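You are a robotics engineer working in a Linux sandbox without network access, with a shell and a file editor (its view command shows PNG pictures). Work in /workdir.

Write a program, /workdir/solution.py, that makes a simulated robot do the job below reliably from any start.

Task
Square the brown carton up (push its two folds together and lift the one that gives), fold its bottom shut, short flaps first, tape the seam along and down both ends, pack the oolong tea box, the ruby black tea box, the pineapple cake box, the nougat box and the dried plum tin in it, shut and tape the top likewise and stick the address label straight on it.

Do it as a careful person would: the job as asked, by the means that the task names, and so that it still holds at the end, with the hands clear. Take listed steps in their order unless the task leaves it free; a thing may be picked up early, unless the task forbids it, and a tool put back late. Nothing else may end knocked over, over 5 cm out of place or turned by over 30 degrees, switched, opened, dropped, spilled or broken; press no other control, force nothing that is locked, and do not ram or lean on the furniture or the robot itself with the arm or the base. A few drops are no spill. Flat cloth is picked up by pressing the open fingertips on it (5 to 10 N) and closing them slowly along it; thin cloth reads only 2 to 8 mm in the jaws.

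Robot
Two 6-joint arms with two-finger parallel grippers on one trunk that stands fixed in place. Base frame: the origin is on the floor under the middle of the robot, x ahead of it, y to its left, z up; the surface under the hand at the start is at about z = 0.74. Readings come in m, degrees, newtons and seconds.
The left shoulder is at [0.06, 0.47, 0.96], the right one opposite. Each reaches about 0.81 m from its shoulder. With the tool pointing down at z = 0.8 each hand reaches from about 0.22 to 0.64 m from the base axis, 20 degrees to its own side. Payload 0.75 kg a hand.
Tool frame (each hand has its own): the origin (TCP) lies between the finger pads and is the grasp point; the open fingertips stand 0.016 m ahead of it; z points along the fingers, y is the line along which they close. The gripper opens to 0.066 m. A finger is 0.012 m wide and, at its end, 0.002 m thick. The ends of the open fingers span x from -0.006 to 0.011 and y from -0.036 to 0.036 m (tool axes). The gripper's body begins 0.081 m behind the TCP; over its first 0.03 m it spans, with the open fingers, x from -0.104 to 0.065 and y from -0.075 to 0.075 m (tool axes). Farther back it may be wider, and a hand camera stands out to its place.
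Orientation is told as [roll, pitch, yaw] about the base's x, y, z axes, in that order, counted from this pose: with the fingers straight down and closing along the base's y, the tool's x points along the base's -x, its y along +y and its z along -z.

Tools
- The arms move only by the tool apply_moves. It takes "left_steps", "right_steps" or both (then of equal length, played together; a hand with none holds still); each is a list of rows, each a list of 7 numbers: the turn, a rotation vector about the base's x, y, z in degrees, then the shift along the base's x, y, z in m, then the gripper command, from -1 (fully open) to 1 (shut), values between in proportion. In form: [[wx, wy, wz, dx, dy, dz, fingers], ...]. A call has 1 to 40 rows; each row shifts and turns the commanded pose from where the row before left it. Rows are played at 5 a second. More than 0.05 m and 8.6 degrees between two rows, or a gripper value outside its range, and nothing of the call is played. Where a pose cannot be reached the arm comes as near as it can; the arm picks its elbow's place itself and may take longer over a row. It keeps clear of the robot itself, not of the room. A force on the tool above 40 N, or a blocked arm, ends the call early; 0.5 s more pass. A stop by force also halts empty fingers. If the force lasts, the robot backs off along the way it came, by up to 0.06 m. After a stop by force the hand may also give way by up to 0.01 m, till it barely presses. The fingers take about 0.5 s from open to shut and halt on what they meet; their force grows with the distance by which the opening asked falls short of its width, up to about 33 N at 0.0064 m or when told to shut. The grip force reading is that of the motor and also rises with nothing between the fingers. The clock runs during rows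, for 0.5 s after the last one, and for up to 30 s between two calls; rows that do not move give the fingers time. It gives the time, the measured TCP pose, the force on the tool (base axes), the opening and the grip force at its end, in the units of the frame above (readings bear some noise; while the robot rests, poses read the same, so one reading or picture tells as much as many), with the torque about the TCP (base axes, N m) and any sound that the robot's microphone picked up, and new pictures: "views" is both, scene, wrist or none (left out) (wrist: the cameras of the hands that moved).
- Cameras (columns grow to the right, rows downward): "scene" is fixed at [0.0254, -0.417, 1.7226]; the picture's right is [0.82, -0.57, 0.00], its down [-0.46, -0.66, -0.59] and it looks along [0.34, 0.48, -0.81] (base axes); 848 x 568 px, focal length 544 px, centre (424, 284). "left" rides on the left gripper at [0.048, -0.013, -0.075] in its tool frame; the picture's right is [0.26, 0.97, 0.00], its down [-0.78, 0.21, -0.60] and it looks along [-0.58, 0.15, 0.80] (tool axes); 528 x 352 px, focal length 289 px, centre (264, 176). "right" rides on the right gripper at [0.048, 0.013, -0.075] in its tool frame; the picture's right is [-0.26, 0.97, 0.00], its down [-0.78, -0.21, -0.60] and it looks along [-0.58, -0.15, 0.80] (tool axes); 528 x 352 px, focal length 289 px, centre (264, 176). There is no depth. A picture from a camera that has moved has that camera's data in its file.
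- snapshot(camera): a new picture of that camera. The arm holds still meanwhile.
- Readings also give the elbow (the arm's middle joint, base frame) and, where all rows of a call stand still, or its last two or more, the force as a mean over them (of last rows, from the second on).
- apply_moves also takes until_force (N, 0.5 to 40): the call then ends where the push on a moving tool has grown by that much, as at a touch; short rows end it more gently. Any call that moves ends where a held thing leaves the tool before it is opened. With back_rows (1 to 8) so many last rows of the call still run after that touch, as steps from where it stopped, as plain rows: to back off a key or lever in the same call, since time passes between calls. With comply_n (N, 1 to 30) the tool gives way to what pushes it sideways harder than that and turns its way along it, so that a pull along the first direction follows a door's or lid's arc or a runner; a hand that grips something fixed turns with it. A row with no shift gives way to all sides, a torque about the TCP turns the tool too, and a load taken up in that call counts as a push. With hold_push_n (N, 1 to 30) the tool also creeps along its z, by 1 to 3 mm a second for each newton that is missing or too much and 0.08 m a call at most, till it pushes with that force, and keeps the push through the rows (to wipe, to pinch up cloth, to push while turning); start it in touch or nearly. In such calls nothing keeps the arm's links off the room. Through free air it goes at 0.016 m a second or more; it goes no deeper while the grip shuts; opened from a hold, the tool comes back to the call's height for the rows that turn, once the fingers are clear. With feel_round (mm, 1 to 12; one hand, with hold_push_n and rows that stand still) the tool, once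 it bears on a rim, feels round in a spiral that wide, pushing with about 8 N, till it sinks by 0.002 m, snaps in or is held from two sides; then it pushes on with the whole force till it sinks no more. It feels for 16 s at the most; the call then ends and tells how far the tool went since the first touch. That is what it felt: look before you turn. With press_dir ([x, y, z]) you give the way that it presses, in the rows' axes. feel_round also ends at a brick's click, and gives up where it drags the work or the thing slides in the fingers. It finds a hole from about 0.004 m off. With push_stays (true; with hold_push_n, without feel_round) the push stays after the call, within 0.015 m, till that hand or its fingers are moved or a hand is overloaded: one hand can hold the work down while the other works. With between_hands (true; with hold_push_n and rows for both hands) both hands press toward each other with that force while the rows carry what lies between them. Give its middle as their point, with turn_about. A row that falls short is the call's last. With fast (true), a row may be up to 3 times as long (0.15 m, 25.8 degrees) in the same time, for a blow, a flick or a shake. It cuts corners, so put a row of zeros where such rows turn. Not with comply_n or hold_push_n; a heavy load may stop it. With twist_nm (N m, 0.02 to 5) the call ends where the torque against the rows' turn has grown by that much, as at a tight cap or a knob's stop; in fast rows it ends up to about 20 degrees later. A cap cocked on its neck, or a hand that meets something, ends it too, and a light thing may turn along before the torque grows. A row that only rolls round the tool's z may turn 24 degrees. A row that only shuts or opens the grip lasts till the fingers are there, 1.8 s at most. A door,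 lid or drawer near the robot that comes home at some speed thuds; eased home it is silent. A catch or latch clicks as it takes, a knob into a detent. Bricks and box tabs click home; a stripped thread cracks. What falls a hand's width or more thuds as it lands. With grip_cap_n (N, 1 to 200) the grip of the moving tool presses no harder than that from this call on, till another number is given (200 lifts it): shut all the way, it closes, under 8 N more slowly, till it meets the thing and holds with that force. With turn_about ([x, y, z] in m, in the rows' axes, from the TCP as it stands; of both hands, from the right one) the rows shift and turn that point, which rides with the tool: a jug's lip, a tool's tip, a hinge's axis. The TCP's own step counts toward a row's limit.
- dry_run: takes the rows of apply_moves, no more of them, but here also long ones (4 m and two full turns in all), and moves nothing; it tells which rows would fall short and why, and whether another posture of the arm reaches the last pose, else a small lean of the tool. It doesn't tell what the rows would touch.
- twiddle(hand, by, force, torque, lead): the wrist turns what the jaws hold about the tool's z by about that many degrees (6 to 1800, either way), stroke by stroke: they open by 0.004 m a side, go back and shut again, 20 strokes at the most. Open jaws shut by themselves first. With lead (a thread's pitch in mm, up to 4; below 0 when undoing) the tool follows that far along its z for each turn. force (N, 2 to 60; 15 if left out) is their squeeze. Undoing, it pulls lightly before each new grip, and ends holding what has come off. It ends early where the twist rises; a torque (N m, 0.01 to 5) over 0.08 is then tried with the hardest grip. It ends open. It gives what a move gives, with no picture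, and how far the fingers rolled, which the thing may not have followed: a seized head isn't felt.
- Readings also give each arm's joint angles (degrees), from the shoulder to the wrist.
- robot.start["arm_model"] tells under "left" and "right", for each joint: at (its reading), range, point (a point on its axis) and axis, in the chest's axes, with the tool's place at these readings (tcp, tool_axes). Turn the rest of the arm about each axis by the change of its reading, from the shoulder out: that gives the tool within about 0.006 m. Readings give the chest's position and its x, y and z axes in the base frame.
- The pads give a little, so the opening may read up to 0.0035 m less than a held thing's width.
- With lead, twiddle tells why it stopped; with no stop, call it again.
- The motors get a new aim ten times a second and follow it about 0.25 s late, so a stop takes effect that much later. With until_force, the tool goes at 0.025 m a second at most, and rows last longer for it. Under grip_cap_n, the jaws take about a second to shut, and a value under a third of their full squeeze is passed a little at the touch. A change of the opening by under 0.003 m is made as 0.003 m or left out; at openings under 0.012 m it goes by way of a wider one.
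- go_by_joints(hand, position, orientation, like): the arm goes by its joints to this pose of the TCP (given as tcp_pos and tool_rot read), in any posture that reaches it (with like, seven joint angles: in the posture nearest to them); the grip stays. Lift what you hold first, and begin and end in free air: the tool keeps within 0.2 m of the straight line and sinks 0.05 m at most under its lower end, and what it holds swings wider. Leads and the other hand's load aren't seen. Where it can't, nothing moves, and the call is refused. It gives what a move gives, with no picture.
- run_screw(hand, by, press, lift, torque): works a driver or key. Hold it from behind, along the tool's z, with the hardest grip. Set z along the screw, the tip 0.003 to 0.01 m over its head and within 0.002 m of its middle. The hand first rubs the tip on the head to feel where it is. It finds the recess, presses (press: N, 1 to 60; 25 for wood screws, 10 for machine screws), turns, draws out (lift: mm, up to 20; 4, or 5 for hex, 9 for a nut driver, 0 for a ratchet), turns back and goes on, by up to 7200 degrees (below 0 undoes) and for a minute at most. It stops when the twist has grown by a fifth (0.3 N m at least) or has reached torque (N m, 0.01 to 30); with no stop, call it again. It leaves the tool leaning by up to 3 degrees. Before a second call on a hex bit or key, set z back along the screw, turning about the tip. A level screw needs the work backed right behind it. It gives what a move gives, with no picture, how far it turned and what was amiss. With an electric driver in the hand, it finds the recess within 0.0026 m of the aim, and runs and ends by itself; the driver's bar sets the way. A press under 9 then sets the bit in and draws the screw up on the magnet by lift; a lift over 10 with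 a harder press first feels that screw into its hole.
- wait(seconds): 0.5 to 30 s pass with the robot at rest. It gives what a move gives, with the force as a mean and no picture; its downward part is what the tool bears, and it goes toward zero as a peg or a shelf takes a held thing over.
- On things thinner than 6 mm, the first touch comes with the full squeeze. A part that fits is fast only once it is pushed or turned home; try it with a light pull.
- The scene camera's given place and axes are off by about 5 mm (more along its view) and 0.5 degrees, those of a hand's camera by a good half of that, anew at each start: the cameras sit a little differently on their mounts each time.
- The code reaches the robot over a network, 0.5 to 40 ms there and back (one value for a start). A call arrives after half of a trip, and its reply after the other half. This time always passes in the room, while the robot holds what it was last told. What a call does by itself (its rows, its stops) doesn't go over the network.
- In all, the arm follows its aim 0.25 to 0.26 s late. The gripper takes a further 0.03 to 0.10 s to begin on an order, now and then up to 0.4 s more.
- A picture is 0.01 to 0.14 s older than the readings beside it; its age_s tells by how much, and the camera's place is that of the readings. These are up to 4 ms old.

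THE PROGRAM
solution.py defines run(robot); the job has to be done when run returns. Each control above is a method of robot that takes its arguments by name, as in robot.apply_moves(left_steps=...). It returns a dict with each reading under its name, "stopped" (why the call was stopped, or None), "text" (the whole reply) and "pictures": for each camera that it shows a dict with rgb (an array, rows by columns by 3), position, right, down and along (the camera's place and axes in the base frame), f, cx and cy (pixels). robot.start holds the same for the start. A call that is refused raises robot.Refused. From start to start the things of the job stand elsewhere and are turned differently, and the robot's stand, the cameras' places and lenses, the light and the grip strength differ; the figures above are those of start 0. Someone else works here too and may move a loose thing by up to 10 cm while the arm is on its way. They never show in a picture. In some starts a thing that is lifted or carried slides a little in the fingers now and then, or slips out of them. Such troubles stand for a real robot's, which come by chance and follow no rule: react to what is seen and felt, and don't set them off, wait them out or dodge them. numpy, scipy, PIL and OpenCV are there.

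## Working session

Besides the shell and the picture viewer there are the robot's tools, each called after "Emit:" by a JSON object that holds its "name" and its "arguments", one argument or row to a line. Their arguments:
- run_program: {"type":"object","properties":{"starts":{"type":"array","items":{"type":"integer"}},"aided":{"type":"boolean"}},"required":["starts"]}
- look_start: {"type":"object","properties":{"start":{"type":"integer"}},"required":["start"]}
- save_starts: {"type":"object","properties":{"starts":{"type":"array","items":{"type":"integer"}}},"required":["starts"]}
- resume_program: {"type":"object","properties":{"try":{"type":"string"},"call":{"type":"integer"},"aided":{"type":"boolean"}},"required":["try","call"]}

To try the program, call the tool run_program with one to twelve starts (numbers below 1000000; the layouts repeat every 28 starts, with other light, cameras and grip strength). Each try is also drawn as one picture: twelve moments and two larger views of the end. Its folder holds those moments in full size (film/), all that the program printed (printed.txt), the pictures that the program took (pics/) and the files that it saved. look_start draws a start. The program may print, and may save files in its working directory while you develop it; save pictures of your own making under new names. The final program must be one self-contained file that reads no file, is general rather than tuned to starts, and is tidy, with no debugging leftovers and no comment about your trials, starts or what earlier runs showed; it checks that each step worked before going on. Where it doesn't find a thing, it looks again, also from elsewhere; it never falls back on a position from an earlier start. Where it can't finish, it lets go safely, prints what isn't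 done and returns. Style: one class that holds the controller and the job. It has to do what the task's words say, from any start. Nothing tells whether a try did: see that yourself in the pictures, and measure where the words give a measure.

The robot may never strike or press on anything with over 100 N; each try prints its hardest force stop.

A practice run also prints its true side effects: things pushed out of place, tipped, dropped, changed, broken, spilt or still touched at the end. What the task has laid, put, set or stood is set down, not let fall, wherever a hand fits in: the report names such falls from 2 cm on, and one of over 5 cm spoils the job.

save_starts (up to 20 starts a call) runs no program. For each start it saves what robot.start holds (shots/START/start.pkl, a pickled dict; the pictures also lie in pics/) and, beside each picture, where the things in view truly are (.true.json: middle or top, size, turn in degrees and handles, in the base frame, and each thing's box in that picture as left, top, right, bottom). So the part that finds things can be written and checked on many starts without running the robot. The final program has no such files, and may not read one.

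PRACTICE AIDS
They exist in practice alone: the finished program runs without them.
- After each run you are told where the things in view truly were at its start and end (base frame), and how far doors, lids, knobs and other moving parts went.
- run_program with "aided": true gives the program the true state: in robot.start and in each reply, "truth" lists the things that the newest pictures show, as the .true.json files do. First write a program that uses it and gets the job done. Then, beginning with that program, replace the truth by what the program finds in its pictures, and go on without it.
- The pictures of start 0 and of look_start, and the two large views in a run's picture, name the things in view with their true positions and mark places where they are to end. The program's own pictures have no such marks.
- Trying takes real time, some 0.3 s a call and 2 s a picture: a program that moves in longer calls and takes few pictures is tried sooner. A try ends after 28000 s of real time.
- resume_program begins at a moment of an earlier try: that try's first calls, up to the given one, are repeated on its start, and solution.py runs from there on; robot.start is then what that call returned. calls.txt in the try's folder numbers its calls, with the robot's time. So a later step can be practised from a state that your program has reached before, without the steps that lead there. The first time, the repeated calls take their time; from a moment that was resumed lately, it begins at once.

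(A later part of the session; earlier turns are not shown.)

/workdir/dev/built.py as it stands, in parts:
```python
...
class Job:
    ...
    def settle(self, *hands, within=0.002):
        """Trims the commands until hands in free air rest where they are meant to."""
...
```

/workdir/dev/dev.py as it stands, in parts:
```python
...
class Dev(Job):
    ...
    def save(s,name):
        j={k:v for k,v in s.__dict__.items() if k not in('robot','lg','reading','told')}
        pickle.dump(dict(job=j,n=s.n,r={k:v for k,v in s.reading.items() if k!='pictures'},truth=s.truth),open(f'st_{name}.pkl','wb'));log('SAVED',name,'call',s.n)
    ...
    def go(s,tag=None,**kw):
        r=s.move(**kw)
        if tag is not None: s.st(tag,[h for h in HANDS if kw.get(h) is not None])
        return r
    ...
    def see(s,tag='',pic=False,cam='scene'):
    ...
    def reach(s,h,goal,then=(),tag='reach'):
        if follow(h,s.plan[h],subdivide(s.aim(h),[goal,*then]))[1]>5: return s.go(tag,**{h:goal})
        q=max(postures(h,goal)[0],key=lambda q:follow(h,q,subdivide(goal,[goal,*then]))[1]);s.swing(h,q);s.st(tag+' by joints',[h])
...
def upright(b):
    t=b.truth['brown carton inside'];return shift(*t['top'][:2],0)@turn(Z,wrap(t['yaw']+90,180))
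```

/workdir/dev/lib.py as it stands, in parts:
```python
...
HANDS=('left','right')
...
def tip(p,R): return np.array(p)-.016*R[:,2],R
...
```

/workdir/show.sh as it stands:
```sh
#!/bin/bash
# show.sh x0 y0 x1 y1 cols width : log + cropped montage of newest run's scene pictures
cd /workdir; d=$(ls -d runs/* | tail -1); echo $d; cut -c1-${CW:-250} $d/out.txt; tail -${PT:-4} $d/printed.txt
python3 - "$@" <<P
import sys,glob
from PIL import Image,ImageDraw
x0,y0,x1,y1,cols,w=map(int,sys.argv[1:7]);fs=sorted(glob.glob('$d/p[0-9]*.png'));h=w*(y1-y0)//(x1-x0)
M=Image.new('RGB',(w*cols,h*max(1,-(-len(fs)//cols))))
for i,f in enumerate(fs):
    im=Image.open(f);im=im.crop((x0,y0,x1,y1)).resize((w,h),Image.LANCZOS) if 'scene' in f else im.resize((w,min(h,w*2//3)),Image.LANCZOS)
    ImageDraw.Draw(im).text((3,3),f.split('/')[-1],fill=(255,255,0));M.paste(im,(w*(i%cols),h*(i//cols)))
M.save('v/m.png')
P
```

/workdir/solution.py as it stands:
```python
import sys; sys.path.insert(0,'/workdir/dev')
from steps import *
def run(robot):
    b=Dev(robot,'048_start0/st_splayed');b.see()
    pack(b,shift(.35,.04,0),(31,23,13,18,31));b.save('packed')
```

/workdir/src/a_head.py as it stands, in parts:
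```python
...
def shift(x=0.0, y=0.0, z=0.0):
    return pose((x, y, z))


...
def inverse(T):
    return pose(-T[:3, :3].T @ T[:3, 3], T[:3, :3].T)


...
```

```bash
cd /workdir && ./show.sh 200 100 600 400 1 600
```

```text
runs/049_start0
       carton(430,36,792,-94,90) Ktf=-57 ftf=-56 lbf=90 ltf=-55 rtf=-54 
[340] 558s reach by joints l:(556,452,929) e(1,0,0) r(0,0,0) F(-5,0,-1) w0 
       rbf=90 
[343] 561s down l:(554,454,780) e(-1,2,1) r(0,0,0) F(1,0,2) w66 
[344] 562s grip l:(553,453,779) e(-2,1,0) r(0,0,0) F(-1,0,4) w50 
32.4
       tea(557,458,923,-93,0) 
[347] 569s carry l:(339,6,932) e(-1,0,-3) r(0,0,0) F(-4,5,-2) w50 
       Kbf=90 fbf=90 tea(341,0,919,175,17) 
[349] 572s in l:(381,-11,786) e(-1,1,1) r(0,0,0) F(-1,2,4) w50 
       tea(382,-15,773,175,17) 
       tea(384,-16,766,177,0) 
[353] 577s out l:(343,5,936) e(3,-1,0) r(0,0,0) F(0,1,-4) w59 
[355] 581s reach l:(551,358,929) e(0,0,0) r(0,0,0) F(-6,2,-1) w66 
[359] 584s down l:(550,357,778) e(-1,-1,-1) r(0,0,0) F(2,0,2) w66 
[360] 586s grip l:(550,356,776) e(-1,-2,-3) r(0,0,0) F(0,1,6) w50 
19.8
       tea(552,361,928,-92,0) 
[363] 592s carry l:(346,91,935) e(0,0,-1) r(0,0,0) F(-3,6,-3) w50 
       tea(347,101,925,-4,17) 
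[365] 595s in l:(388,89,783) e(-1,1,-2) r(0,0,0) F(-5,6,7) w50 
       tea(388,101,773,-4,17) 
       tea(390,101,766,-4,0) 
[369] 600s out l:(346,89,934) e(0,-2,-2) r(0,0,0) F(0,0,-3) w59 
[371] 604s reach l:(443,457,923) e(1,1,-2) r(0,0,0) F(-4,-1,0) w66 
[374] 607s down l:(441,457,774) e(-1,1,-1) r(0,0,0) F(2,0,2) w66 
[375] 608s grip l:(441,456,772) e(-1,0,-3) r(0,0,0) F(-2,0,3) w50 
11.0
       cake(444,459,926,-92,0) 
[378] 615s carry l:(357,3,930) e(-3,-2,-1) r(0,0,0) F(-7,7,-3) w50 
       cake(353,-1,921,176,17) 
[380] 619s in l:(312,-27,781) e(-3,-1,0) r(0,0,0) F(1,1,7) w50 
       tea(388,-18,766,174,0) cake(309,-31,771,176,17) tea(388,101,766,-3,0) 
       carton(426,35,792,-94,90) tea(393,-19,766,174,0) cake(309,-32,764,179,0) tea(386,101,766,-3,0) 
[384] 624s out l:(358,5,930) e(-2,1,-2) r(0,0,1) F(-6,7,-2) w59 
[386] 628s reach l:(438,361,922) e(0,-1,-3) r(0,0,0) F(6,-1,0) w66 
[390] 632s down l:(437,362,772) e(-1,0,-3) r(0,0,0) F(1,0,3) w66 
[391] 633s grip l:(438,362,771) e(0,0,-4) r(0,0,0) F(1,0,4) w50 
16.0
       nougat(439,366,926,-91,0) 
[394] 639s carry l:(356,44,928) e(-2,-1,-4) r(0,0,0) F(-5,6,-2) w50 
       nougat(353,41,920,176,17) 
[396] 642s in l:(313,43,783) e(-3,-5,2) r(-1,0,-1) F(-1,-1,7) w50 
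       nougat(309,40,775,176,17) tea(385,100,768,-3,4) 
       carton(421,39,792,-93,90) nougat(306,43,762,176,3) tea(389,-15,766,177,0) cake(306,-30,764,-180,0) tea(390,103,766,2,0) 
[400] 647s out l:(356,46,927) e(-1,0,-5) r(0,0,0) F(-5,5,-1) w58 
       tea(388,104,766,2,0) 
[402] 651s reach l:(343,410,928) e(0,-3,-1) r(0,0,0) F(4,-2,1) w66 
[406] 654s down l:(343,412,778) e(0,-1,-1) r(0,0,0) F(1,0,2) w66 
[407] 656s grip l:(343,412,777) e(0,-1,-2) r(0,0,0) F(0,1,5) w54 
33.0
       tin(345,415,928,-92,1) 
[410] 661s carry l:(357,95,932) e(1,1,-3) r(0,0,0) F(-5,7,-3) w54 
       tin(353,106,920,-3,17) 
[412] 665s in l:(316,117,785) e(-2,-2,1) r(0,0,0) F(3,-2,5) w54 
       tin(311,127,773,-3,17) 
       carton(418,40,792,-92,90) tin(310,127,766,-3,0) nougat(304,43,762,176,3) tea(387,-14,766,178,0) cake(304,-29,764,-179,0) tea(392,104,766,0,0) 
[416] 670s out l:(356,94,935) e(0,-1,-1) r(0,0,0) F(-6,8,-1) w63 
[418] 672s away l:(357,294,965) e(1,0,0) r(0,0,0) F(6,-4,1) w63 
SAVED packed call 419
```

```bash
cd /workdir && for r in 010 020 022 023 024 028; do echo "=== $r"; grep -v '^import\|^from' runs/${r}_start0/solution.py; done
```

```text
=== 010
def run(robot):
    b=Bot(robot)
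    for (al,ar,dz) in ((-25,0,0),(-25,22,0.005),(-25,22,0.008)):
        RL=Rx(al)@rpy([0,0,0]);RR=Ry(-10)@Rx(ar)@rpy([0,0,0])
        b.go(right=([0.45,-0.125,0.83],RR,1),left=([0.45,0.285,0.83],RL,1))
        b.see();c=b.truth['brown carton']['centre']
        x=c[0]-0.015;yL=c[1]+0.11;yR=c[1]-0.26
        b.go(right=([x,yR-0.018,0.775],RR),left=([x,yL+0.018,0.775],RL),hold=2)
        b.rel('right',[0,0,-0.04],until_force=4,v=0.005)
        b.rel('left',[0,0,-0.04],until_force=4,v=0.005)
        zr=b.pos('right')[2];zl=b.pos('left')[2]
        b.go(right=([x,yR+0.002,zr+dz],RR),left=([x,yL-0.004,zl-0.007],RL),hold=1,v=0.005,say='')
        b.go(right=([x-0.015,yR+0.028,zr+dz],RR),left=([x-0.008,yL-0.026,zl-0.01],RL),hold=1,v=0.005,say='')
        b.see()
        for k in range(3):
            b.rel('right',[0,0.002,0.014],v=0.004,say='');b.see()
            if b.truth['brown carton left wall']['now']>4: b.save('open');b.pic('scene');return
        b.go(right=([x,yR+0.02,zr+dz],RR),v=0.01)
        b.go(right=([x,yR-0.02,zr+0.01],RR),left=([x,yL+0.02,zl+0.01],RL),v=0.01)
=== 020
def run(robot):
    b=Bot(robot,'/workdir/runs/010_start0/st_open.pkl')
    yv=0.039
    def C(a): t=np.radians(a);return V(0.455,yv-0.15*np.cos(t),0.7435+0.15*np.sin(t))
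    for a,r,pre,lp in ((15,5,V(0,.022,.02),.008),(25,10,V(0,.014,.018),.008),(40,15,V(0,.01,.012),.004),(55,18,V(0,.008,.0),0),(65,18,V(0,.008,-.008),0),(75,18,V(0,.008,-.012),0),(85,20,V(0,.008,-.014),0),(95,25,V(0,.008,-.016),0)):
        R=Ry(-15)@Rx(r)@R0
        b.go(right=(C(a)+V(0,-.004,-.007)-0.016*R[:,2]+pre,R),left=(b.cmd['left'][0]+V(0,lp,0),),v=0.008,say=f'a{a}');b.see()
    b.pic('scene');b.save('a95')
    b.go(right=(C(50)+V(0,-.03,.02),R),v=0.015);b.see(tag='released')
    b.go(right=(C(30)+V(0,-.04,.05),R),v=0.015);b.see(tag='released')
    b.call('wait',seconds=10);b.see(tag='later')
    b.pic('scene');b.save('rest')
=== 022
def run(robot):
    b=Bot(robot,'/workdir/runs/020_start0/st_rest.pkl')
    b.go(left=([.40,.28,.95],),right=([.36,-.35,1.0],R0,-1));b.see();print(parts(b))
    c=V(.386,-.012,.834)
    R=frame([.866,-.5,0],y=[0,0,1]);p=c+V(0.005,0.075,0)
    b.go(left=[(p-0.1*R[:,2]+V(0,0,.05),R,-1),(p-0.07*R[:,2],R)],say='pre');b.pic('left')
    b.go(left=(p,R),v=0.015,say='in');b.grip('left',1,say='grip');b.see();print(parts(b))
    b.go(left=[(V(p[0]+.02,p[1],.92),Ry(25)@R),(V(p[0]+.05,p[1],.975),Ry(55)@R),(V(.48,p[1],.98),Ry(90)@R)],v=0.015,w=5,hold=2,say='up');b.pic('scene');print(parts(b))
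    b.go(left=(V(.48,p[1],.955),),v=0.008,hold=2,say='down');b.pic('scene');print(parts(b));b.save('stood')
=== 023
def run(robot):
    b=Bot(robot,'/workdir/runs/022_start0/st_stood.pkl')
    RL=Rx(-38)@Rz(-90)@R0;RR=Rx(38)@Rz(90)@R0
    M=V(.413,.04,.962)
    def pins(a,M=M):
        t=np.radians(a);d=V(.075*np.sin(t)+.002,-.075*np.cos(t)+.07,0)
        return M+d,M-d
    l,r=pins(42)
    b.grip('left',-1)
    b.go(left=(l,RL),right=[(r+V(0,-.1,.1),RR),(r+V(0,-.04,.05),RR)],say='pre');b.go(right=(r,RR),v=0.015,say='in')
    b.go(left=(None,None,1),right=(None,None,1),hold=2,say='grip');b.pic('scene');print(parts(b));b.save('two')
    cur=42
    def to(a):
        nonlocal cur
        A=np.linspace(cur,a,int(abs(a-cur)/6)+2)[1:];cur=a
        b.go(left=[(pins(x)[0],) for x in A],right=[(pins(x)[1],) for x in A],hold=1,say=f'to {a}');b.see()
    for a,back in ((120,60),(140,70),(155,80),(168,88)):
        to(a)
        if a>150:b.pic('scene')
        to(back)
        b.go(right=(None,None,gw(.05)),hold=2);b.see(tag='free')
        b.go(right=(None,None,1),hold=2)
    b.pic('scene');print(parts(b));b.save('sq')
=== 024
def run(robot):
    b=Bot(robot,'/workdir/runs/023_start0/st_sq.pkl')
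    RL=Rx(-15)@Rz(-90)@R0;RR=Rx(30)@Rz(90)@R0
    M=V(.413,.04,.962)
    def pins(a,M=M):
        t=np.radians(a);d=V(.075*np.sin(t)+.002,-.075*np.cos(t)+.07,0)
        return M+d,M-d
    cur=88
    def to(a):
        nonlocal cur
        A=np.linspace(cur,a,int(abs(a-cur)/6)+2)[1:];cur=a
        b.go(left=[(pins(x)[0],) for x in A],right=[(pins(x)[1],) for x in A],hold=1,say=f'to {a}');b.see()
    to(146);b.call('wait',seconds=8);to(100)
    b.go(left=(None,None,-1),right=(None,None,-1),hold=2)
    b.go(left=(b.cmd['left'][0]+V(0,.03,.09),),right=(b.cmd['right'][0]+V(0,-.03,.09),));b.see(tag='free')
    b.go(left=([.40,.30,1.05],R0,1),right=([.38,-.30,1.05],R0,1));b.call('wait',seconds=8)
    b.pic('scene');print(b.flaps());print(parts(b));b.save('free')
=== 028
def run(robot):
    b=Bot(robot,'/workdir/runs/024_start0/st_free.pkl');b.see()
    c,n,e=boxpose(b);print(c,n,e)
    a=np.radians(20)
    RL=frame(-Z*np.cos(a)-e*np.sin(a),x=-n);RR=frame(-Z*np.cos(a)+e*np.sin(a),x=-n)
    def both(*pts,**kw):
        b.go(left=[tip(c+n*.015+e*(.11-d)+Z*z,RL)+(1,) for d,z in pts],right=[tip(c+n*.015-e*(.11-d)+Z*z,RR)+(1,) for d,z in pts],**kw)
    both((-.045,1.03),(-.035,.965),say='pre')
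    both((.03,.965),(.04,.94),(.04,.90),v=.01,say='90');b.see()
    for z in (.885,.872,.86):
        both((.034,z),v=.005,hold=1,say=f'z{z}');b.see()
        if z==.872:b.pic('scene')
    both((.03,.94),v=.02);b.see(tag='free')
    both((.034,.865),v=.01,say='again');b.call('wait',seconds=10);b.see()
    both((.03,.94),v=.02);b.see(tag='free')
    both((.03,1.02),v=.02)
    b.go(left=([.40,.30,1.05],R0,1),right=([.38,-.30,1.05],R0,1));b.call('wait',seconds=10)
    b.pic('scene');print(b.flaps());print(parts(b));b.save('short')
```

```bash
cd /workdir && for r in 031 034 037 042; do echo "=== $r"; grep -v '^import\|^from' runs/${r}_start0/solution.py; done; cut -c1-200 runs/031_start0/out.txt | head -60
```

```text
=== 031
def run(robot):
    b=Bot(robot,'/workdir/runs/030_start0/st_short.pkl');b.see()
    c,n,e=boxpose(b);print(c,n,e)
    RW=frame(-Z,x=-n)
    H=.916
    def pinch(t,out=0,r=.056):
        Rr=rot(e,t);R=Rr@frame(e*np.cos(.3)-Z*np.sin(.3),x=-Z)
        return c-n*.0768+Z*H+Rr@(Z*r)-e*.098-R[:,2]*out,R
    b.go(left=tip(c+n*.028+Z*1.03,RW)+(-1,),right=pinch(0,.07)+(0,),say='pre')
    b.go(left=tip(c+n*.028+Z*.93,RW),v=.02,say='above');b.see()
    for z in (.905,.89):
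        b.go(left=tip(c+n*.028+Z*z,RW),v=.006,hold=1,say=f'w{z}');b.see()
    b.go(right=pinch(0),v=.015,say='in');b.pic('scene');b.grip('right',1,hold=3,say='grip');b.see()
    for t in (20,40,55,70):
        b.go(right=pinch(t),w=4,hold=1,say=f't{t}');b.see()
        if t==55:b.pic('scene')
    b.grip('left',1,hold=2);b.go(left=tip(c+n*.035+Z*1.04,RW),v=.02,say='out');b.see()
    b.go(right=pinch(82),w=4,hold=8,say=f't82');b.see()
    b.go(right=pinch(55),w=6);b.grip('right',0.2);b.go(right=pinch(55,.07),v=.02,say='off');b.see()
    b.pic('scene')
    print(parts(b));b.save('front')
    c,n,e=boxpose(b)
    def pinchl(t,out=0,r=.056):
        Rr=rot(-e,t);R=Rr@frame(-e*np.cos(.3)-Z*np.sin(.3),x=-Z)
        return c+n*.0768+Z*H+Rr@(Z*r)+e*.098-R[:,2]*out,R
    b.go(left=[(pinchl(0,.08)[0]+Z*.05,None,0),pinchl(0,.07)],say='pre');b.go(left=pinchl(0),v=.015,say='in');b.grip('left',1,hold=3,say='grip');b.see()
    for t in (30,60,82):
        b.go(left=pinchl(t),w=4,hold=1,say=f't{t}');b.see()
    b.pic('scene');b.call('wait',seconds=2)
    b.go(left=pinchl(55),w=6);b.grip('left',0.2);b.go(left=pinchl(55,.07),v=.02,say='off');b.see()
    b.go(left=([.40,.30,1.05],R0,-1),right=([.38,-.30,1.05],R0,-1));b.pic('scene');print(parts(b));b.save('long')
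=== 034
def run(robot):
    b=Bot(robot,'/workdir/runs/031_start0/st_front.pkl');b.see()
    c,n,e=boxpose(b);H=.916
    b.rel('right',[0,-.08,.06],say='back')
    hd=V(.408,-.241,.769);R=Rz(3)@Ry(-48)@R0
    b.go(right=[(V(.38,-.30,.98),Rx(30)@Ry(-20)@R0,-1),(hd+V(-0.03,0,0.10),R)])
    b.go(right=(hd+V(0,0,-0.001),R),v=0.015,say='down')
    b.grip('right',1,say='grip')
    b.go(right=(hd+V(0,-.02,0.15),R),v=0.015,say='lift')
    b.go(right=(V(.42,-.34,1.10),Ry(-20)@R0),hold=3,say='hang');b.see();print(gunsay(b))
    def pinchl(t,out=0,r=.054):
        Rr=rot(-e,t);R=Rr@frame(-e*np.cos(.35)-Z*np.sin(.35),x=-Z)
        return c+n*.0768+Z*(H+.004)+Rr@(Z*r)+e*.092-R[:,2]*out,R
    p,R=pinchl(0,.08)
    reach(b,'left',(p+Z*.06,R),[pinchl(0),pinchl(40),pinchl(82)],g=-1)
    b.go(left=pinchl(0,.07));b.pic('left');b.go(left=pinchl(0),v=.015,say='in');b.pic('left');b.grip('left',1,hold=3,say='grip');b.see()
    c=V(.40,-.06,0);n=V(1,0,0);e=V(0,1,0)
    b.go(left=pinchl(0),v=.015,w=3,say='drag');b.see();b.pic('scene')
    for t in (30,60,82):
        b.go(left=pinchl(t),w=4,hold=1,say=f't{t}');b.see()
    b.pic('scene');b.call('wait',seconds=2)
    b.go(left=pinchl(42),w=6);b.grip('left',0.2);b.go(left=pinchl(42,.07),v=.02,say='off');b.see()
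    b.pic('scene');print(parts(b));b.save('long')
=== 037
def run(robot):
    b=Dev(robot,'034_start0/conv');b.see();B=b.B=b.box();H=.916
    at=lambda z:B@tip((0,.06,z),(0,-cos(28),-sin(28)),-Z)
    b.go('up',left=shift(0,.03,.06)@b.aim('left'));b.opening['left']=OPEN
    b.reach('left',at(1.0),[at(.9)]);b.settle('left');b.st('settled');b.pic('left')
    for z in (.96,.94,.92,.905):
        b.go(f'z{z}',left=at(z),speed=.03);b.see()
    b.see(pic=True);b.save('held')
    G=lambda y,z,phi:B@gunframe((0,y,z),phi)@inverse(b.gin)
    b.go('over',right=[G(-.22,.98,70),G(-.1,.98,50),G(0,.965,50)]);b.settle('right');b.see(pic=True);b.pic('right')
    b.go('over',right=G(0,.945,50),speed=.03);b.see()
    b.go('touch',right=G(0,.925,50),speed=.03);b.see();b.save('touch')
    A=G(0,.915,50)
    for i in range(4):
        b.go('roll',right=B@shift(y=-.03*i)@inverse(B)@A,speed=.025);b.see(pic=i>0)
    b.pic('left');b.pic('right');b.save('rolled')
=== 042
def run(robot):
    b=Dev(robot,'037_start0/st_touch');b.see();B=b.B
    def slip(g,p):
        w=g[:3,2];p0=np.degrees(np.arcsin(g[1,0]));a=turn(w,1)@g
        return turn(w,(p-p0)*np.sign(a[1,0]-g[1,0]))@g
    g0=slip(b.gin,0);H=.9185;R=.012;L=.1135
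    G=lambda y,z,phi,p:b.B@gunframe((0,y,z),phi)@inverse(slip(g0,p))
    b.go('up',right=[G(0,H+.05,50,0),G(-.22,H+.04,70,0),G(-.22,H,85,0)]);b.see()
    A=b.aim('right')
    for a in (15,25,35,42):
        b.go(f'tilt{a}',right=A@turn(Y,-a),spin=20);b.see()
    g0=turn(Y,17)@g0 if FAKE else slip(b.gin,0)
    b.go('over',right=[G(-.22,H+.05,70,0),G(.005,H+.04,50,0)]);b.see()
    if not FAKE: g0=slip(b.gin,0)
    b.save('over')
    b.go('tack',right=[G(.005,H+.025,50,0),G(.005,H+R-.015,50,0),G(-.085,H+R-.015,50,0)],speed=.04);b.see()
    b.go('snap',right=[G(-.09,H+.03,50,0),G(-.23,H+.06,50,0)],speed=.06);b.see()
    b.go('lift',left=shift(z=.07)@b.aim('left'),speed=.05);b.see(pic=True)
    push=lambda y,z:B@tip((0,y,z),(0,-cos(35),-sin(35)),-Z)
    b.go('behind',left=[push(L+.025,.97),push(L+.02,.87)],right=shift(y=-.08)@b.aim('right'))
    b.go('push',left=[shift(-.015,-.11)@push(L+.02,.87)],speed=.04);b.see()
    b.go('off',left=[shift(y=.02)@b.aim('left'),shift(y=.03,z=.1)@b.aim('left')]);b.see(pic=True);b.save('pushed')
    B=b.B=shift(.365,-.15,0) if FAKE else b.box()
    hold=lambda z:B@tip((-.055,.06,z),(cos(35)*cos(35),-sin(35)*cos(35),-sin(35)),-Z)
    b.jaws(left=0)
    b.reach('left',hold(H+.05));b.go('hold',left=hold(H-.006),speed=.03);b.see();b.save('hold')
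    b.go('over',right=[G(0,H+.05,45,0),G(L+.035,H+.04,45,0),G(L+.032,H,50,0),G(L+.03,H-.037,68,0)]);b.see(pic=True)
    b.go('in',right=G(L+R-.012,H-.037,82,6.5),speed=.02,spin=5);b.see(pic=True)
    b.go('up',right=G(L+R-.012,H-.005,72,6.5),speed=.02);b.see()
    b.go('corner',right=[G(L+R-.008,H+.008,60,6.5),G(L-.005,H+R+.002,50,6.5)],speed=.02,spin=15);b.see()
    b.go('press',right=G(L-.012,H+R-.01,50,6.5),speed=.02);b.see()
    b.go('top',right=G(0,H+R-.011,45,6.5),speed=.04);b.see(pic=True)
    b.go('top',right=G(-L-.01,H+R-.011,35,6.5),speed=.04);b.see();b.save('top')
    b.go('corner',right=[G(-L-R-.012,H+R-.011,35,6.5),G(-L-R-.008,H-.012,35,6.5)],speed=.03);b.see()
    b.go('wall',right=[G(-L-R+.004,H-.012,35,6.5),G(-L-R+.012,H-.015,35,-6.5)],speed=.02,spin=6);b.see()
    b.go('down',right=G(-L-R+.012,H-.045,35,-6.5),speed=.02);b.see(pic=True);b.save('down')
    for phi in (48,56,64):
        b.go(f'phi{phi}',right=G(-L-R+.010,H-.045,phi,-6.5),spin=10);b.see()
    b.go('back',right=G(-L-R+.0,H-.045,40,-6.5),spin=15)
    b.go('lift',left=shift(-.03,.05,.06)@b.aim('left'),speed=.08)
    b.go('push',right=G(-L-R+.13,H-.045,40,-6.5),speed=.04);b.see()
    b.go('away',right=G(-L-R-.0,H-.02,40,-6.5),speed=.06);b.see(pic=True);b.save('free')
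     Kbf=0.2 Kw=90.4 fbf=1.2 lbf=81.3 ltf=-1.0 lw=89.6 rw=89.6  C[0.316, 0.03, 0.866] y-75.0 t90
[0.3905 0.05   0.    ] [ 0.9647  0.2635 -0.    ] [-0.2635  0.9647  0.    ]
  !! IK left [0.4164 0.0725 1.0463] [ 0.  0. 14.] [-48.  49.  15.   0. 116. -62.] 0.606
[149] 303s pre l:(418,72,1042) e(0,0,0) r(0,0,0) F(-1,3,-1) w66 r:(357,-133,991) e(-3,-4,-2) r(0,1,0) F(-4,-2,0) w33  left hand out of reach, approached as far as the arm can: row 16 (row 16: the arm 
[150] 304s above l:(419,61,934) e(1,3,-12) r(2,1,0) F(6,-6,3) w65  
     Kbf=0.2 Ktf=-1.2 Kw=90.5 fbf=1.2 lbf=83.0 lw=89.5 rbf=83.9 rw=89.5  C[0.317, 0.03, 0.866] y-75.0 t90
[152] 306s w0.905 l:(418,61,910) e(0,4,-12) r(1,1,0) F(6,-6,3) w66  
     Kbf=0.2 Ktf=-1.1 Kw=90.3 fbf=1.2 lbf=101.4 lw=89.7 rbf=101.7 rw=89.7  C[0.316, 0.029, 0.866] y-75.0 t90
[154] 308s w0.89 l:(418,61,899) e(0,3,-7) r(1,1,0) F(6,-5,4) w66  
     Kbf=0.2 Ktf=-1.1 Kw=90.3 fbf=1.2 lbf=106.5 lw=89.7 rbf=107.6 rw=89.7  C[0.316, 0.029, 0.866] y-74.0 t90
[156] 309s in r:(340,-69,971) e(-2,-4,-1) r(0,1,1) F(-4,-3,1) w33  
[158] 311s grip r:(340,-68,970) e(-2,-3,-2) r(0,1,1) F(-3,-3,3) w2  
     Kbf=0.2 Ktf=-0.5 Kw=91.1 fbf=1.7 lbf=106.5 lw=88.9 rbf=107.6 rw=88.9  C[0.317, 0.03, 0.866] y-74.0 t90
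[160] 312s t20 r:(356,-61,968) e(-5,-1,-1) r(1,0,1) F(-6,-4,2) w2  
     Kbf=0.2 Ktf=-0.6 Kw=91.6 fbf=17.4 lbf=106.8 lw=88.4 rbf=108.1 rw=88.4  C[0.318, 0.033, 0.868] y-74.0 t90
[162] 314s t40 r:(370,-56,962) e(-6,-1,3) r(2,-1,1) F(-8,-3,4) w4  
     Kbf=0.2 Ktf=0.1 Kw=92.6 fbf=30.7 ftf=1.2 lbf=107.0 lw=87.4 rbf=108.7 rw=87.4  C[0.317, 0.033, 0.868] y-73.0 t91
[164] 316s t55 r:(380,-52,959) e(-6,1,10) r(3,-2,1) F(-9,-7,11) w7  
     Kbf=0.2 Ktf=3.4 Kw=92.8 fbf=33.2 ftf=1.2 lbf=107.0 lw=87.2 rbf=109.3 rw=87.2  C[0.32, 0.032, 0.868] y-70.0 t91
[167] 318s t70 r:(388,-49,955) e(-5,2,20) r(4,-3,0) F(-11,-8,16) w11  
     Kbf=0.2 Ktf=6.1 Kw=92.8 fbf=35.9 ftf=1.2 lbf=107.0 lw=87.2 rbf=110.2 rw=87.2  C[0.322, 0.029, 0.867] y-66.0 t90
  !! IK left [0.4226 0.0588 1.0185] [ 0.  0. 15.] [-49.  53.  12.   0. 115. -64.] 0.606
[170] 321s out l:(422,59,1021) e(0,0,0) r(0,0,0) F(-2,1,1) w0  left hand out of reach, approached as far as the arm can: row 7 (row 7: the arm is stretched; short by 0.016 m and 0.0 degrees)
     Kbf=-0.9 Kw=88.7 fbf=65.0 ftf=1.3 lbf=87.5 rbf=88.7 rtf=-0.3 rw=91.3  C[0.307, 0.022, 0.874] y-67.0 t93
[172] 324s t82 r:(392,-50,924) e(-4,1,1) r(0,0,0) F(-6,-2,4) w2  
     Kbf=-0.9 Kw=88.7 fbf=78.2 ftf=1.3 lbf=88.7 rbf=89.2 rtf=-0.3 rw=91.3  C[0.306, 0.022, 0.873] y-67.0 t92
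[176] 328s off r:(418,-111,945) e(-3,2,-15) r(0,3,0) F(-2,0,0) w26  
     Kbf=-0.9 Kw=88.7 fbf=40.9 lbf=84.5 lw=91.3 rbf=87.6 rtf=-0.3 rw=91.3  C[0.317, 0.006, 0.866] y-63.0 t90
C(317,6,866)y-63.0t90 Kbf(453,79,955)=-1 Kw(452,79,866)=89 fbf(339,18,946)=41 lbf(352,109,917)=84 lw(334,143,866)=91 rbf(417,-23,915)=88 rtf(435,-57,782)=-0 rw(435,-57,866)=91 
SAVED front call 178
[179] 332s pre l:(377,224,998) e(-2,0,5) r(1,0,0) F(0,-1,3) w33  
[180] 334s in l:(403,169,971) e(-6,4,-1) r(0,1,0) F(-3,2,1) w33  
[181] 336s grip l:(403,168,971) e(-6,3,-1) r(0,1,0) F(-2,2,2) w2  
     Kbf=-0.3 Kw=88.8 fbf=40.6 lbf=84.5 ltf=-1.0 lw=91.2 rbf=87.5 rtf=-0.3 rw=91.2  C[0.314, 0.002, 0.866] y-62.0 t90
  !! IK left [0.3933 0.1567 0.9673] [  49.  -65. -109.] [ -33.    5.  136. -142.   39.  175.] 0.283
[183] 337s t30 l:(396,159,970) e(0,0,0) r(0,0,0) F(4,-1,4) w2  left hand out of reach, approached as far as the arm can: row 6 (row 6: joint 6 at its end (1 is at the shoulder); short by 0.003 m and 3
     Kbf=16.5 Kw=89.2 fbf=38.2 lbf=84.6 ltf=-1.0 lw=90.8 rbf=86.9 rtf=-0.3 rw=90.8  C[0.316, 0.001, 0.866] y-63.0 t90
  !! IK left [0.3935 0.1572 0.9672] [  54.  -62. -113.] [ -34.    5.  136. -144.   39. -179.] 0.281
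[185] 338s t60 l:(396,158,970) e(0,0,0) r(0,0,0) F(6,-2,2) w2  left hand out of reach, approached as far as the arm can: row 1 (row 1: joint 6 at its end (1 is at the shoulder); short by 0.004 m and 3
     Kbf=16.8 Kw=89.2 fbf=38.2 lbf=84.6 ltf=-1.0 lw=90.8 rbf=86.9 rtf=-0.3 rw=90.8  C[0.316, 0.001, 0.866] y-63.0 t90
  !! IK left [0.3936 0.1572 0.9666] [  55.  -62. -114.] [ -34.    5.  136. -145.   39. -179.] 0.281
[187] 339s t82 l:(396,158,969) e(0,0,0) r(0,0,0) F(5,-3,3) w2  left hand out of reach, approached as far as the arm can: row 1 (row 1: joint 6 at its end (1 is at the shoulder); short by 0.004 m and 4
     Kbf=17.0 Kw=89.2 fbf=38.2 lbf=84.6 ltf=-1.0 lw=90.8 rbf=86.9 rtf=-0.3 rw=90.8  C[0.316, 0.001, 0.866] y-63.0 t90
  !! IK left [0.3919 0.1562 0.9664] [  56.  -61. -116.] [ -35.    5.  136. -146.   39. -176.] 0.279
[191] 342s None l:(394,159,970) e(0,0,0) r(0,0,0) F(2,-1,3) w3  left hand out of reach, approached as far as the arm can: row 1 (row 1: joint 6 at its end (1 is at the shoulder); short by 0.006 m and 
  !! IK left [0.3797 0.1662 0.9676] [  58.  -58. -118.] [ -35.    2.  140. -147.   39. -173.] 0.264
[193] 344s off l:(393,159,967) e(0,0,0) r(0,0,0) F(1,-2,-2) w26  left hand out of reach, approached as far as the arm can: row 1 (row 1: joint 6 at its end (1 is at the shoulder); short by 0.017 m and
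     Kbf=4.1 Kw=89.1 fbf=38.2 lbf=84.5 ltf=-1.0 lw=90.9 rbf=86.9 rtf=-0.3 rw=90.9  C[0.313, -0.003, 0.866] y-61.0 t90
  !! IK left [0.395  0.2022 0.9928] [ 10. -52. -55.] [-36.  -9. 129. -36.  10.  48.] 0.313
[195] 346s None l:(391,195,978) e(0,0,0) r(0,0,0) F(0,0,-2) w66 r:(406,-168,976) e(26,132,-74) r(59,-1,35) F(5,3,-1) w66  left hand out of reach, approached as far as the arm can: row 4 (row 4: the ar
C(313,-3,866)y-61.0t90 Kbf(443,72,955)=4 Kw(446,74,866)=89 fbf(333,8,947)=38 lbf(344,100,917)=84 ltf(324,133,782)=-1 lw(325,133,866)=91 rbf(415,-30,915)=87 rtf(434,-63,782)=-0 rw(434,-62,866)=91 
SAVED long call 196
```

```bash
cd /workdir && for r in 029 030; do echo "=== $r"; grep -v '^import\|^from' runs/${r}_start0/solution.py; cut -c1-170 runs/${r}_start0/out.txt | head -40; done
```

```text
=== 029
def run(robot):
    b=Bot(robot,'/workdir/runs/028_start0/st_short.pkl');b.see()
    c,n,e=boxpose(b);print(c,n,e)
    a=np.radians(40)
    RL=frame(-Z*np.cos(a)-e*np.sin(a),x=-e);RR=frame(-Z*np.cos(a)+e*np.sin(a),x=e)
    print(torpy(RL),torpy(RR))
    def both(*pts,**kw):
        b.go(left=[tip(c+n*d+Z*z,RL)+(1,) for d,z in pts],right=[tip(c-n*d+Z*z,RR)+(1,) for d,z in pts],**kw)
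    def arc(t,r=.055,off=.008):
        t=np.radians(t);return .0768-r*np.sin(t)+off*np.cos(t),.916+r*np.cos(t)+off*np.sin(t)
    both((.115,1.04),(.11,.97),say='pre');b.pic('scene')
    for t in (0,15,30,45,60,75,90):
        both(arc(t),v=.006,hold=1,say=f't{t}');b.see()
        if t in(30,60,90):b.pic('scene')
    print(parts(b));b.save('long')
     Kbf=0.4 Kw=91.2 fbf=1.2 lbf=80.8 ltf=-1.1 lw=88.8 rw=88.8  C[0.331, 0.032, 0.866] y-74.0 t90
[0.4055 0.0515 0.    ] [ 0.962   0.2729 -0.    ] [-0.2729  0.962   0.    ]
[  0.      40.     105.8397] [ -0.      40.     -74.1603]
[120] 178s pre l:(511,94,983) e(3,3,0) r(1,1,0) F(2,0,2) w0 r:(305,11,987) e(3,0,5) r(-2,-1,0) F(1,0,2) w0  
[122] 180s t0 l:(491,90,962) e(7,6,-22) r(2,2,0) F(9,-2,0) w0 r:(321,17,983) e(-5,-1,-1) r(-2,0,0) F(-6,-6,0) w0  
     Kbf=6.2 Ktf=-0.5 Kw=91.8 fbf=6.2 ftf=1.0 lbf=80.9 lw=88.2 rbf=81.1 rw=88.2  C[0.329, 0.03, 0.866] y-72.0 t90
[124] 182s t15 l:(482,90,961) e(12,10,-22) r(3,1,0) F(11,1,0) w0 r:(334,22,983) e(-7,-1,-1) r(-2,0,0) F(-9,-10,1) w0  
     Kbf=12.6 Ktf=-0.4 Kw=90.8 fbf=14.2 ftf=0.9 lbf=81.3 lw=89.2 rbf=81.1 rw=89.2  C[0.33, 0.028, 0.866] y-70.0 t90
[126] 183s t30 l:(474,92,961) e(18,15,-19) r(3,1,1) F(13,4,1) w0 r:(346,25,982) e(-8,-2,2) r(-2,0,0) F(-12,-13,2) w0  
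     Kbf=18.4 Ktf=0.0 Kw=90.2 fbf=20.0 ftf=0.5 lbf=81.9 lw=89.8 rbf=81.3 rw=89.8  C[0.334, 0.023, 0.866] y-66.0 t90
[129] 185s t45 l:(472,97,960) e(27,24,-13) r(3,0,2) F(17,8,4) w0 r:(354,29,981) e(-12,-1,8) r(-2,1,0) F(-14,-16,8) w0  
     Kbf=21.4 Ktf=0.4 Kw=90.1 fbf=22.6 ftf=-0.1 lbf=82.5 lw=89.8 rbf=82.1 rw=89.8  C[0.339, 0.024, 0.866] y-63.0 t90
[131] 186s t60 l:(468,100,959) e(33,29,-3) r(2,-1,3) F(20,8,7) w0 r:(361,34,979) e(-15,2,16) r(-1,0,1) F(-15,-17,13) w0  
     Kbf=26.1 Ktf=0.8 Kw=90.1 fbf=26.6 ftf=-0.4 lbf=83.4 lw=89.9 rbf=83.3 rw=89.9  C[0.342, 0.025, 0.866] y-61.0 t90
[134] 187s t75 l:(446,80,956) e(18,11,6) r(0,-1,2) F(12,2,10) w0 r:(371,37,951) e(-13,2,1) r(-2,0,1) F(-9,-6,4) w0  
     Kbf=32.1 Ktf=-2.8 Kw=91.6 fbf=67.6 ftf=13.7 lbf=88.9 lw=88.4 rbf=87.7 rw=88.4  C[0.321, 0.015, 0.864] y-63.0 t89
[136] 189s t90 l:(440,75,949) e(16,8,13) r(0,-1,1) F(8,2,11) w0 r:(376,39,939) e(-11,3,3) r(-1,0,0) F(-8,-5,3) w0  
     Kbf=50.3 Kw=91.7 fbf=79.4 ftf=13.8 lbf=89.3 lw=88.3 rbf=88.7 rw=88.3  C[0.321, 0.015, 0.864] y-63.0 t89
C(321,15,864)y-63.0t89 Kbf(433,67,941)=50 Kw(460,81,866)=92 fbf(354,32,923)=79 ftf(330,20,777)=14 lbf(355,113,913)=89 lw(340,148,865)=88 rbf(424,-17,913)=89 rw(441,-52,86
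SAVED long call 138
=== 030
def run(robot):
    b=Bot(robot,'/workdir/runs/028_start0/st_short.pkl');b.see()
    c,n,e=boxpose(b);print(c,n,e)
    a=np.radians(20)
    RL=frame(-Z*np.cos(a)-e*np.sin(a),x=-n);RR=frame(-Z*np.cos(a)+e*np.sin(a),x=-n)
    def both(*pts,**kw):
        b.go(left=[tip(c+n*.015+e*(.11-d)+Z*z,RL)+(1,) for d,z in pts],right=[tip(c+n*.015-e*(.11-d)+Z*z,RR)+(1,) for d,z in pts],**kw)
    both((-.01,1.03),(.03,.96),say='pre')
    for T in (30,0,0,0,60):
        both((.04,.90),(.034,.862),v=.015,hold=2,say='down')
        for i in range(T//30): b.call('wait',seconds=30)
        b.see(tag=f'held{T}')
        both((.03,.95),v=.03);b.see(tag='free')
    b.go(left=([.40,.30,1.05],R0,1),right=([.38,-.30,1.05],R0,1));b.see()
    b.call('wait',seconds=10);b.see()
    print(parts(b));b.save('short')
     Kbf=0.4 Kw=91.2 fbf=1.2 lbf=80.8 ltf=-1.1 lw=88.8 rw=88.8  C[0.331, 0.032, 0.866] y-74.0 t90
[0.4055 0.0515 0.    ] [ 0.962   0.2729 -0.    ] [-0.2729  0.962   0.    ]
[120] 177s pre l:(398,142,977) e(2,4,2) r(1,0,0) F(2,0,2) w0 r:(442,-29,978) e(-2,-2,3) r(0,0,0) F(1,1,2) w0  
[121] 180s down l:(401,131,888) e(3,-3,11) r(-1,-1,0) F(2,-3,10) w0 r:(441,-17,891) e(-2,5,14) r(2,0,-1) F(4,7,14) w0  
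    held30 Kbf=0.4 Kw=91.3 lbf=134.7 ltf=-1.1 lw=88.7 rbf=133.5 rtf=-0.3 rw=88.7  C[0.331, 0.032, 0.866] y-74.0 t90
    free Kbf=0.4 Kw=91.0 fbf=1.2 lbf=81.5 ltf=-1.1 lw=89.0 rbf=81.5 rw=89.0  C[0.327, 0.035, 0.866] y-74.0 t90
[126] 214s down l:(401,131,883) e(3,-3,6) r(0,-1,0) F(0,-1,9) w0 r:(440,-16,894) e(-2,7,17) r(2,-1,-1) F(3,6,14) w0  
    held0 Kbf=0.4 Kw=91.1 lbf=135.0 ltf=-1.1 lw=88.8 rbf=133.5 rtf=-0.3 rw=88.8  C[0.328, 0.036, 0.866] y-74.0 t90
    free Kbf=0.2 Kw=90.8 fbf=1.2 lbf=81.6 lw=89.2 rbf=81.6 rtf=-0.3 rw=89.2  C[0.324, 0.034, 0.866] y-74.0 t90
[130] 217s down l:(400,133,885) e(2,-1,8) r(0,-1,0) F(1,-3,9) w0 r:(440,-16,894) e(-2,7,17) r(2,-1,-1) F(5,8,16) w0  
    held0 Kbf=0.2 Kw=91.8 lbf=135.2 ltf=-1.1 lw=88.2 rbf=133.2 rtf=-0.3 rw=88.2  C[0.326, 0.037, 0.866] y-74.0 t90
    free Kbf=0.2 Kw=91.1 fbf=1.2 lbf=81.2 ltf=-1.1 lw=88.9 rbf=81.2 rw=88.9  C[0.322, 0.035, 0.866] y-74.0 t90
[134] 221s down l:(401,132,884) e(3,-2,7) r(0,-1,0) F(3,-2,10) w0 r:(440,-16,894) e(-2,7,17) r(2,-1,-1) F(2,7,17) w0  
    held0 Kbf=0.2 Kw=91.2 lbf=135.2 ltf=-1.1 lw=88.8 rbf=133.2 rtf=-0.3 rw=88.8  C[0.323, 0.035, 0.866] y-74.0 t90
    free Kbf=0.2 Kw=91.2 fbf=1.2 lbf=82.0 ltf=-1.1 lw=88.8 rbf=81.7 rw=88.8  C[0.32, 0.034, 0.866] y-74.0 t90
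[138] 224s down l:(400,132,885) e(3,-2,8) r(0,-1,0) F(1,-3,7) w0 r:(439,-17,894) e(-3,6,17) r(2,-1,-1) F(4,8,16) w0  
    held60 Kbf=0.2 Kw=91.2 lbf=135.1 ltf=-1.0 lw=88.8 rbf=133.0 rtf=-0.3 rw=88.8  C[0.32, 0.033, 0.866] y-74.0 t90
    free Kbf=0.2 Kw=90.4 fbf=1.2 lbf=81.9 ltf=-1.0 lw=89.6 rbf=81.7 rw=89.6  C[0.316, 0.03, 0.866] y-75.0 t90
     Kbf=0.2 Kw=90.4 fbf=1.2 lbf=81.3 ltf=-1.0 lw=89.6 rw=89.6  C[0.316, 0.03, 0.866] y-75.0 t90
     Kbf=0.2 Kw=90.4 fbf=1.2 lbf=81.3 ltf=-1.0 lw=89.6 rw=89.6  C[0.316, 0.03, 0.866] y-75.0 t90
C(316,30,866)y-75.0t90 Kbf(465,70,955)=0 Kw(465,70,866)=90 fbf(317,30,955)=1 lbf(371,121,919)=81 ltf(361,158,782)=-1 lw(361,158,866)=90 rw(420,-58,866)=90 
SAVED short call 147
```

```bash
cd /workdir && cat >> dev/steps.py <<'E'
def bearing(azimuth,pitch): return vec(cos(azimuth)*cos(pitch),sin(azimuth)*cos(pitch),-sin(pitch))
def hold_pose(B,H,n=0,z=0): return B@tip((n,.055,H+z),bearing(-90,28),-Z)
def close(b,B,H,start,pic=True):
    S=H-.006
    def short(h,d,z,lean):
        s=SIDE[h];return B@tip((0,s*(.11-d),S+z),bearing(-90*s,90-lean),X*s)
    first=[(-.085,.02,45),(-.045,.032,45)] if start<-30 else [(-.04,.05,30)]
    path=first+[(-.01,.052,30),(.03,.052,22),(.04,.025,22),(.04,-.012,22),(.034,-.047,22)]
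    P={h:[short(h,*p) for p in path] for h in HANDS}
    b.opening.update(left=0,right=0)
    for h in HANDS: b.reach(h,shift(z=.10)@P[h][0],P[h])
    b.go('out',**{h:P[h][0] for h in HANDS});b.settle(*HANDS)
    b.go('short',**{h:P[h][1:-3] for h in HANDS},speed=.06);b.see(pic=pic)
    b.go('short',**{h:P[h][-3:] for h in HANDS},speed=.05,dwell=5);b.see(pic=pic)
    wedge=lambda y,z:B@tip((0,y,S+z),bearing(180,84),X)
    b.go('rise',left=[short('left',.04,0,22),short('left',.04,.06,15)],right=[short('right',.04,-.012,30),short('right',.04,-.012,48)]);b.see()
    b.opening['left']=OPEN
    b.go('above',left=wedge(.018,.065))
    b.go('wedge',left=[wedge(.018,-.018),wedge(0,-.024)],speed=.05);b.see(pic=pic)
    def arc(t,r=.052,off=.007): return .0768-r*sin(t)+off*cos(t),H-.0025+r*cos(t)+off*sin(t)
    def front(t,r=.052,off=.007,dz=0):
        n,z=arc(t,r,off);return B@tip((-n,-.055,z+dz),bearing(70,30),-Z)
    b.go('leave',right=[short('right',0,.03,50),short('right',-.04,.07,50)]);b.see()
    A=np.arange(start-5,41,15);P=[front(t) for t in A]+[front(42)]
    out=B@shift(x=-.03,y=-.09)@inverse(B)@P[0]
    b.reach('right',shift(z=.08)@out,[out]+P)
    b.go('front',right=[out,B@shift(x=-.03)@inverse(B)@P[0]]);b.see()
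    b.go('front',right=P,speed=.05);b.see(pic=pic)
    b.go('flat',left=[wedge(0.,.03),wedge(0.,.075),wedge(0,.09),wedge(0,.09)],right=[front(45),front(55),front(75),front(90,off=.002)],speed=.06);b.see(pic=pic)
    W=.04;b.opening['left']=W
    def back(t,r=.052,off=.006):
        n,z=arc(t,r,off);return hold_pose(B,0,n+W/2+.004,z)
    P=[back(t) for t in np.arange(start-5,76,15)]+[back(90,off=.003)]
    out=B@shift(x=.025)@inverse(B)@P[0]
    b.reach('left',shift(z=.11)@out,[out]+P)
    b.go('back',left=out);b.see()
    b.go('back',left=P[:-3],speed=.05);b.see(pic=pic)
    b.go('back',left=P[-3:],speed=.05);b.see()
    b.go('slide',left=[hold_pose(B,H,0,.001),hold_pose(B,H,0,-.004)],speed=.05);b.see(pic=pic)
    b.go('free',right=[front(90,dz=.03),B@shift(y=-.15)@inverse(B)@front(90,dz=.1)]);b.see(pic=pic)
E
cat > solution.py <<'E'
import sys; sys.path.insert(0,'/workdir/dev')
from steps import *
def run(robot):
    b=Dev(robot,'049_start0/st_packed');b.see()
    close(b,upright(b),.845,-55);b.save('closed')
E
python3 dev/fake.py 049_start0 419 2>&1 | cut -c1-150
```

```text
[421] 672s reach by joints l:(344,252,979) q(-15,-3,124,128,-60,15) m45 
[422] 672s reach by joints r:(334,-161,970) q(32,0,120,55,46,-1) m58 
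[423] 672s out l:(346,251,870) q(-15,10,131,115,-49,36) m47 r:(335,-162,870) q(32,13,127,75,38,-28) m51 
[424] 672s short l:(343,126,911) q(-43,13,106,158,-48,-28) m17 r:(342,-38,913) q(52,23,90,17,50,45) m47 
[426] 672s short l:(342,127,807) q(-43,25,111,149,-33,-17) m26 r:(343,-38,809) q(52,34,94,22,36,38) m36 
[428] 672s rise l:(344,114,936) q(-47,16,99,167,-55,-38) m8 r:(341,-39,839) q(46,28,110,86,30,-27) m42 
[430] 672s above l:(342,59,927) q(-54,33,68,175,-82,-51) m-0 
[431] 672s wedge l:(340,39,838) q(-55,42,71,175,-71,-51) m0 
[433] 672s leave r:(338,-119,933) q(36,10,121,74,39,-19) m57 
[435] 672s reach by joints r:(175,-107,962) q(76,-12,147,24,-17,-20) m31 
[436] 672s front r:(179,-12,877) q(79,17,132,20,-30,-12) m46 
[438] 672s front r:(291,-17,903) q(61,17,125,-17,-22,12) m53 
[440] 672s flat l:(341,42,973) q(-55,36,59,175,-89,-53) m-0 r:(314,-18,862) q(57,25,123,-20,-28,12) m45 
[442] 672s reach by joints l:(516,107,1010) q(-22,34,75,-68,64,99) m36 
[443] 672s back l:(519,107,877) q(-22,44,80,-75,59,115) m26 
[445] 672s back l:(412,107,912) q(-27,27,108,-85,53,127) m43 
[447] 672s back l:(391,109,856) q(-28,30,112,-92,52,137) m38 
[449] 672s slide l:(346,107,857) q(-32,26,123,-100,51,145) m30 
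[451] 672s free r:(303,-172,968) q(38,-10,143,-71,-28,53) m35 
SAVED closed call 452
```

```bash
cd /workdir && python3 - <<'E'
s=open('dev/steps.py').read()
s=s.replace("bearing(-90*s,90-lean),X*s)","bearing(-90*s,90-lean),-X)")
s=s.replace("wedge=lambda y,z:B@tip((0,y,S+z),bearing(180,84),X)","wedge=lambda y,z:B@tip((0,y,S+z),bearing(0,84),-X)")
s=s.replace("B@tip((-n,-.055,z+dz),bearing(70,30),-Z)","B@tip((n,-.055,z+dz),bearing(100,30),-Z)")
s=s.replace("B@shift(x=-.03,y=-.09)@inverse(B)","B@shift(x=.025,y=-.09)@inverse(B)").replace("right=[out,B@shift(x=-.03)@","right=[out,B@shift(x=.025)@")
s=s.replace("hold_pose(B,0,n+W/2+.004,z)","hold_pose(B,0,-n-W/2-.004,z)").replace("out=B@shift(x=.025)@inverse(B)@P[0]\n    b.reach('left'","out=B@shift(x=-.025)@inverse(B)@P[0]\n    b.reach('left'")
open('dev/steps.py','w').write(s)
E
python3 dev/fake.py 049_start0 419 2>&1 | cut -c1-150
```

```text
[421] 672s reach l:(355,246,964) q(-15,-3,123,-52,61,15) m55 
[422] 672s reach by joints r:(334,-161,970) q(32,0,120,55,46,-1) m58 
[423] 672s out l:(352,248,858) q(-15,11,130,-65,50,36) m48 r:(335,-162,870) q(32,13,127,75,38,-28) m51 
[427] 672s short l:(350,134,903) q(-43,14,105,-22,48,-27) m56 r:(342,-38,913) q(52,23,90,17,50,45) m47 
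[429] 672s short l:(349,131,799) q(-43,26,110,-31,34,-17) m44 r:(343,-38,809) q(52,34,94,22,36,38) m36 
[431] 672s rise l:(352,123,928) q(-46,16,98,-13,56,-38) m54 r:(341,-39,839) q(46,28,110,86,30,-27) m42 
[433] 672s above l:(351,70,921) q(-57,28,77,5,72,-57) m42 
[434] 672s wedge l:(352,49,832) q(-58,37,79,6,61,-59) m33 
[436] 672s leave r:(338,-119,933) q(36,10,121,74,39,-19) m57 
[438] 672s reach r:(491,-119,960) q(22,33,82,66,67,-106) m37 
[439] 672s front r:(493,-25,881) q(31,49,70,70,58,-106) m21 
[441] 672s front r:(388,-22,919) q(38,32,96,81,50,-117) m38 
[443] 672s flat l:(348,52,967) q(-58,30,69,5,78,-57) m40 r:(364,-23,857) q(40,35,101,89,47,-127) m35 
[445] 672s reach l:(167,115,988) q(-57,-16,145,-100,31,120) m33 
[446] 672s back l:(174,111,874) q(-57,9,151,-135,46,164) m11 
[448] 672s back l:(280,108,897) q(-39,12,135,-106,47,144) m31 
[450] 672s back l:(303,107,860) q(-37,22,132,-108,50,151) m24 
[452] 672s slide l:(351,108,856) q(-32,26,123,-100,51,145) m30 
[454] 672s free r:(359,-176,972) q(21,10,118,72,62,-120) m55 
SAVED closed call 455
```

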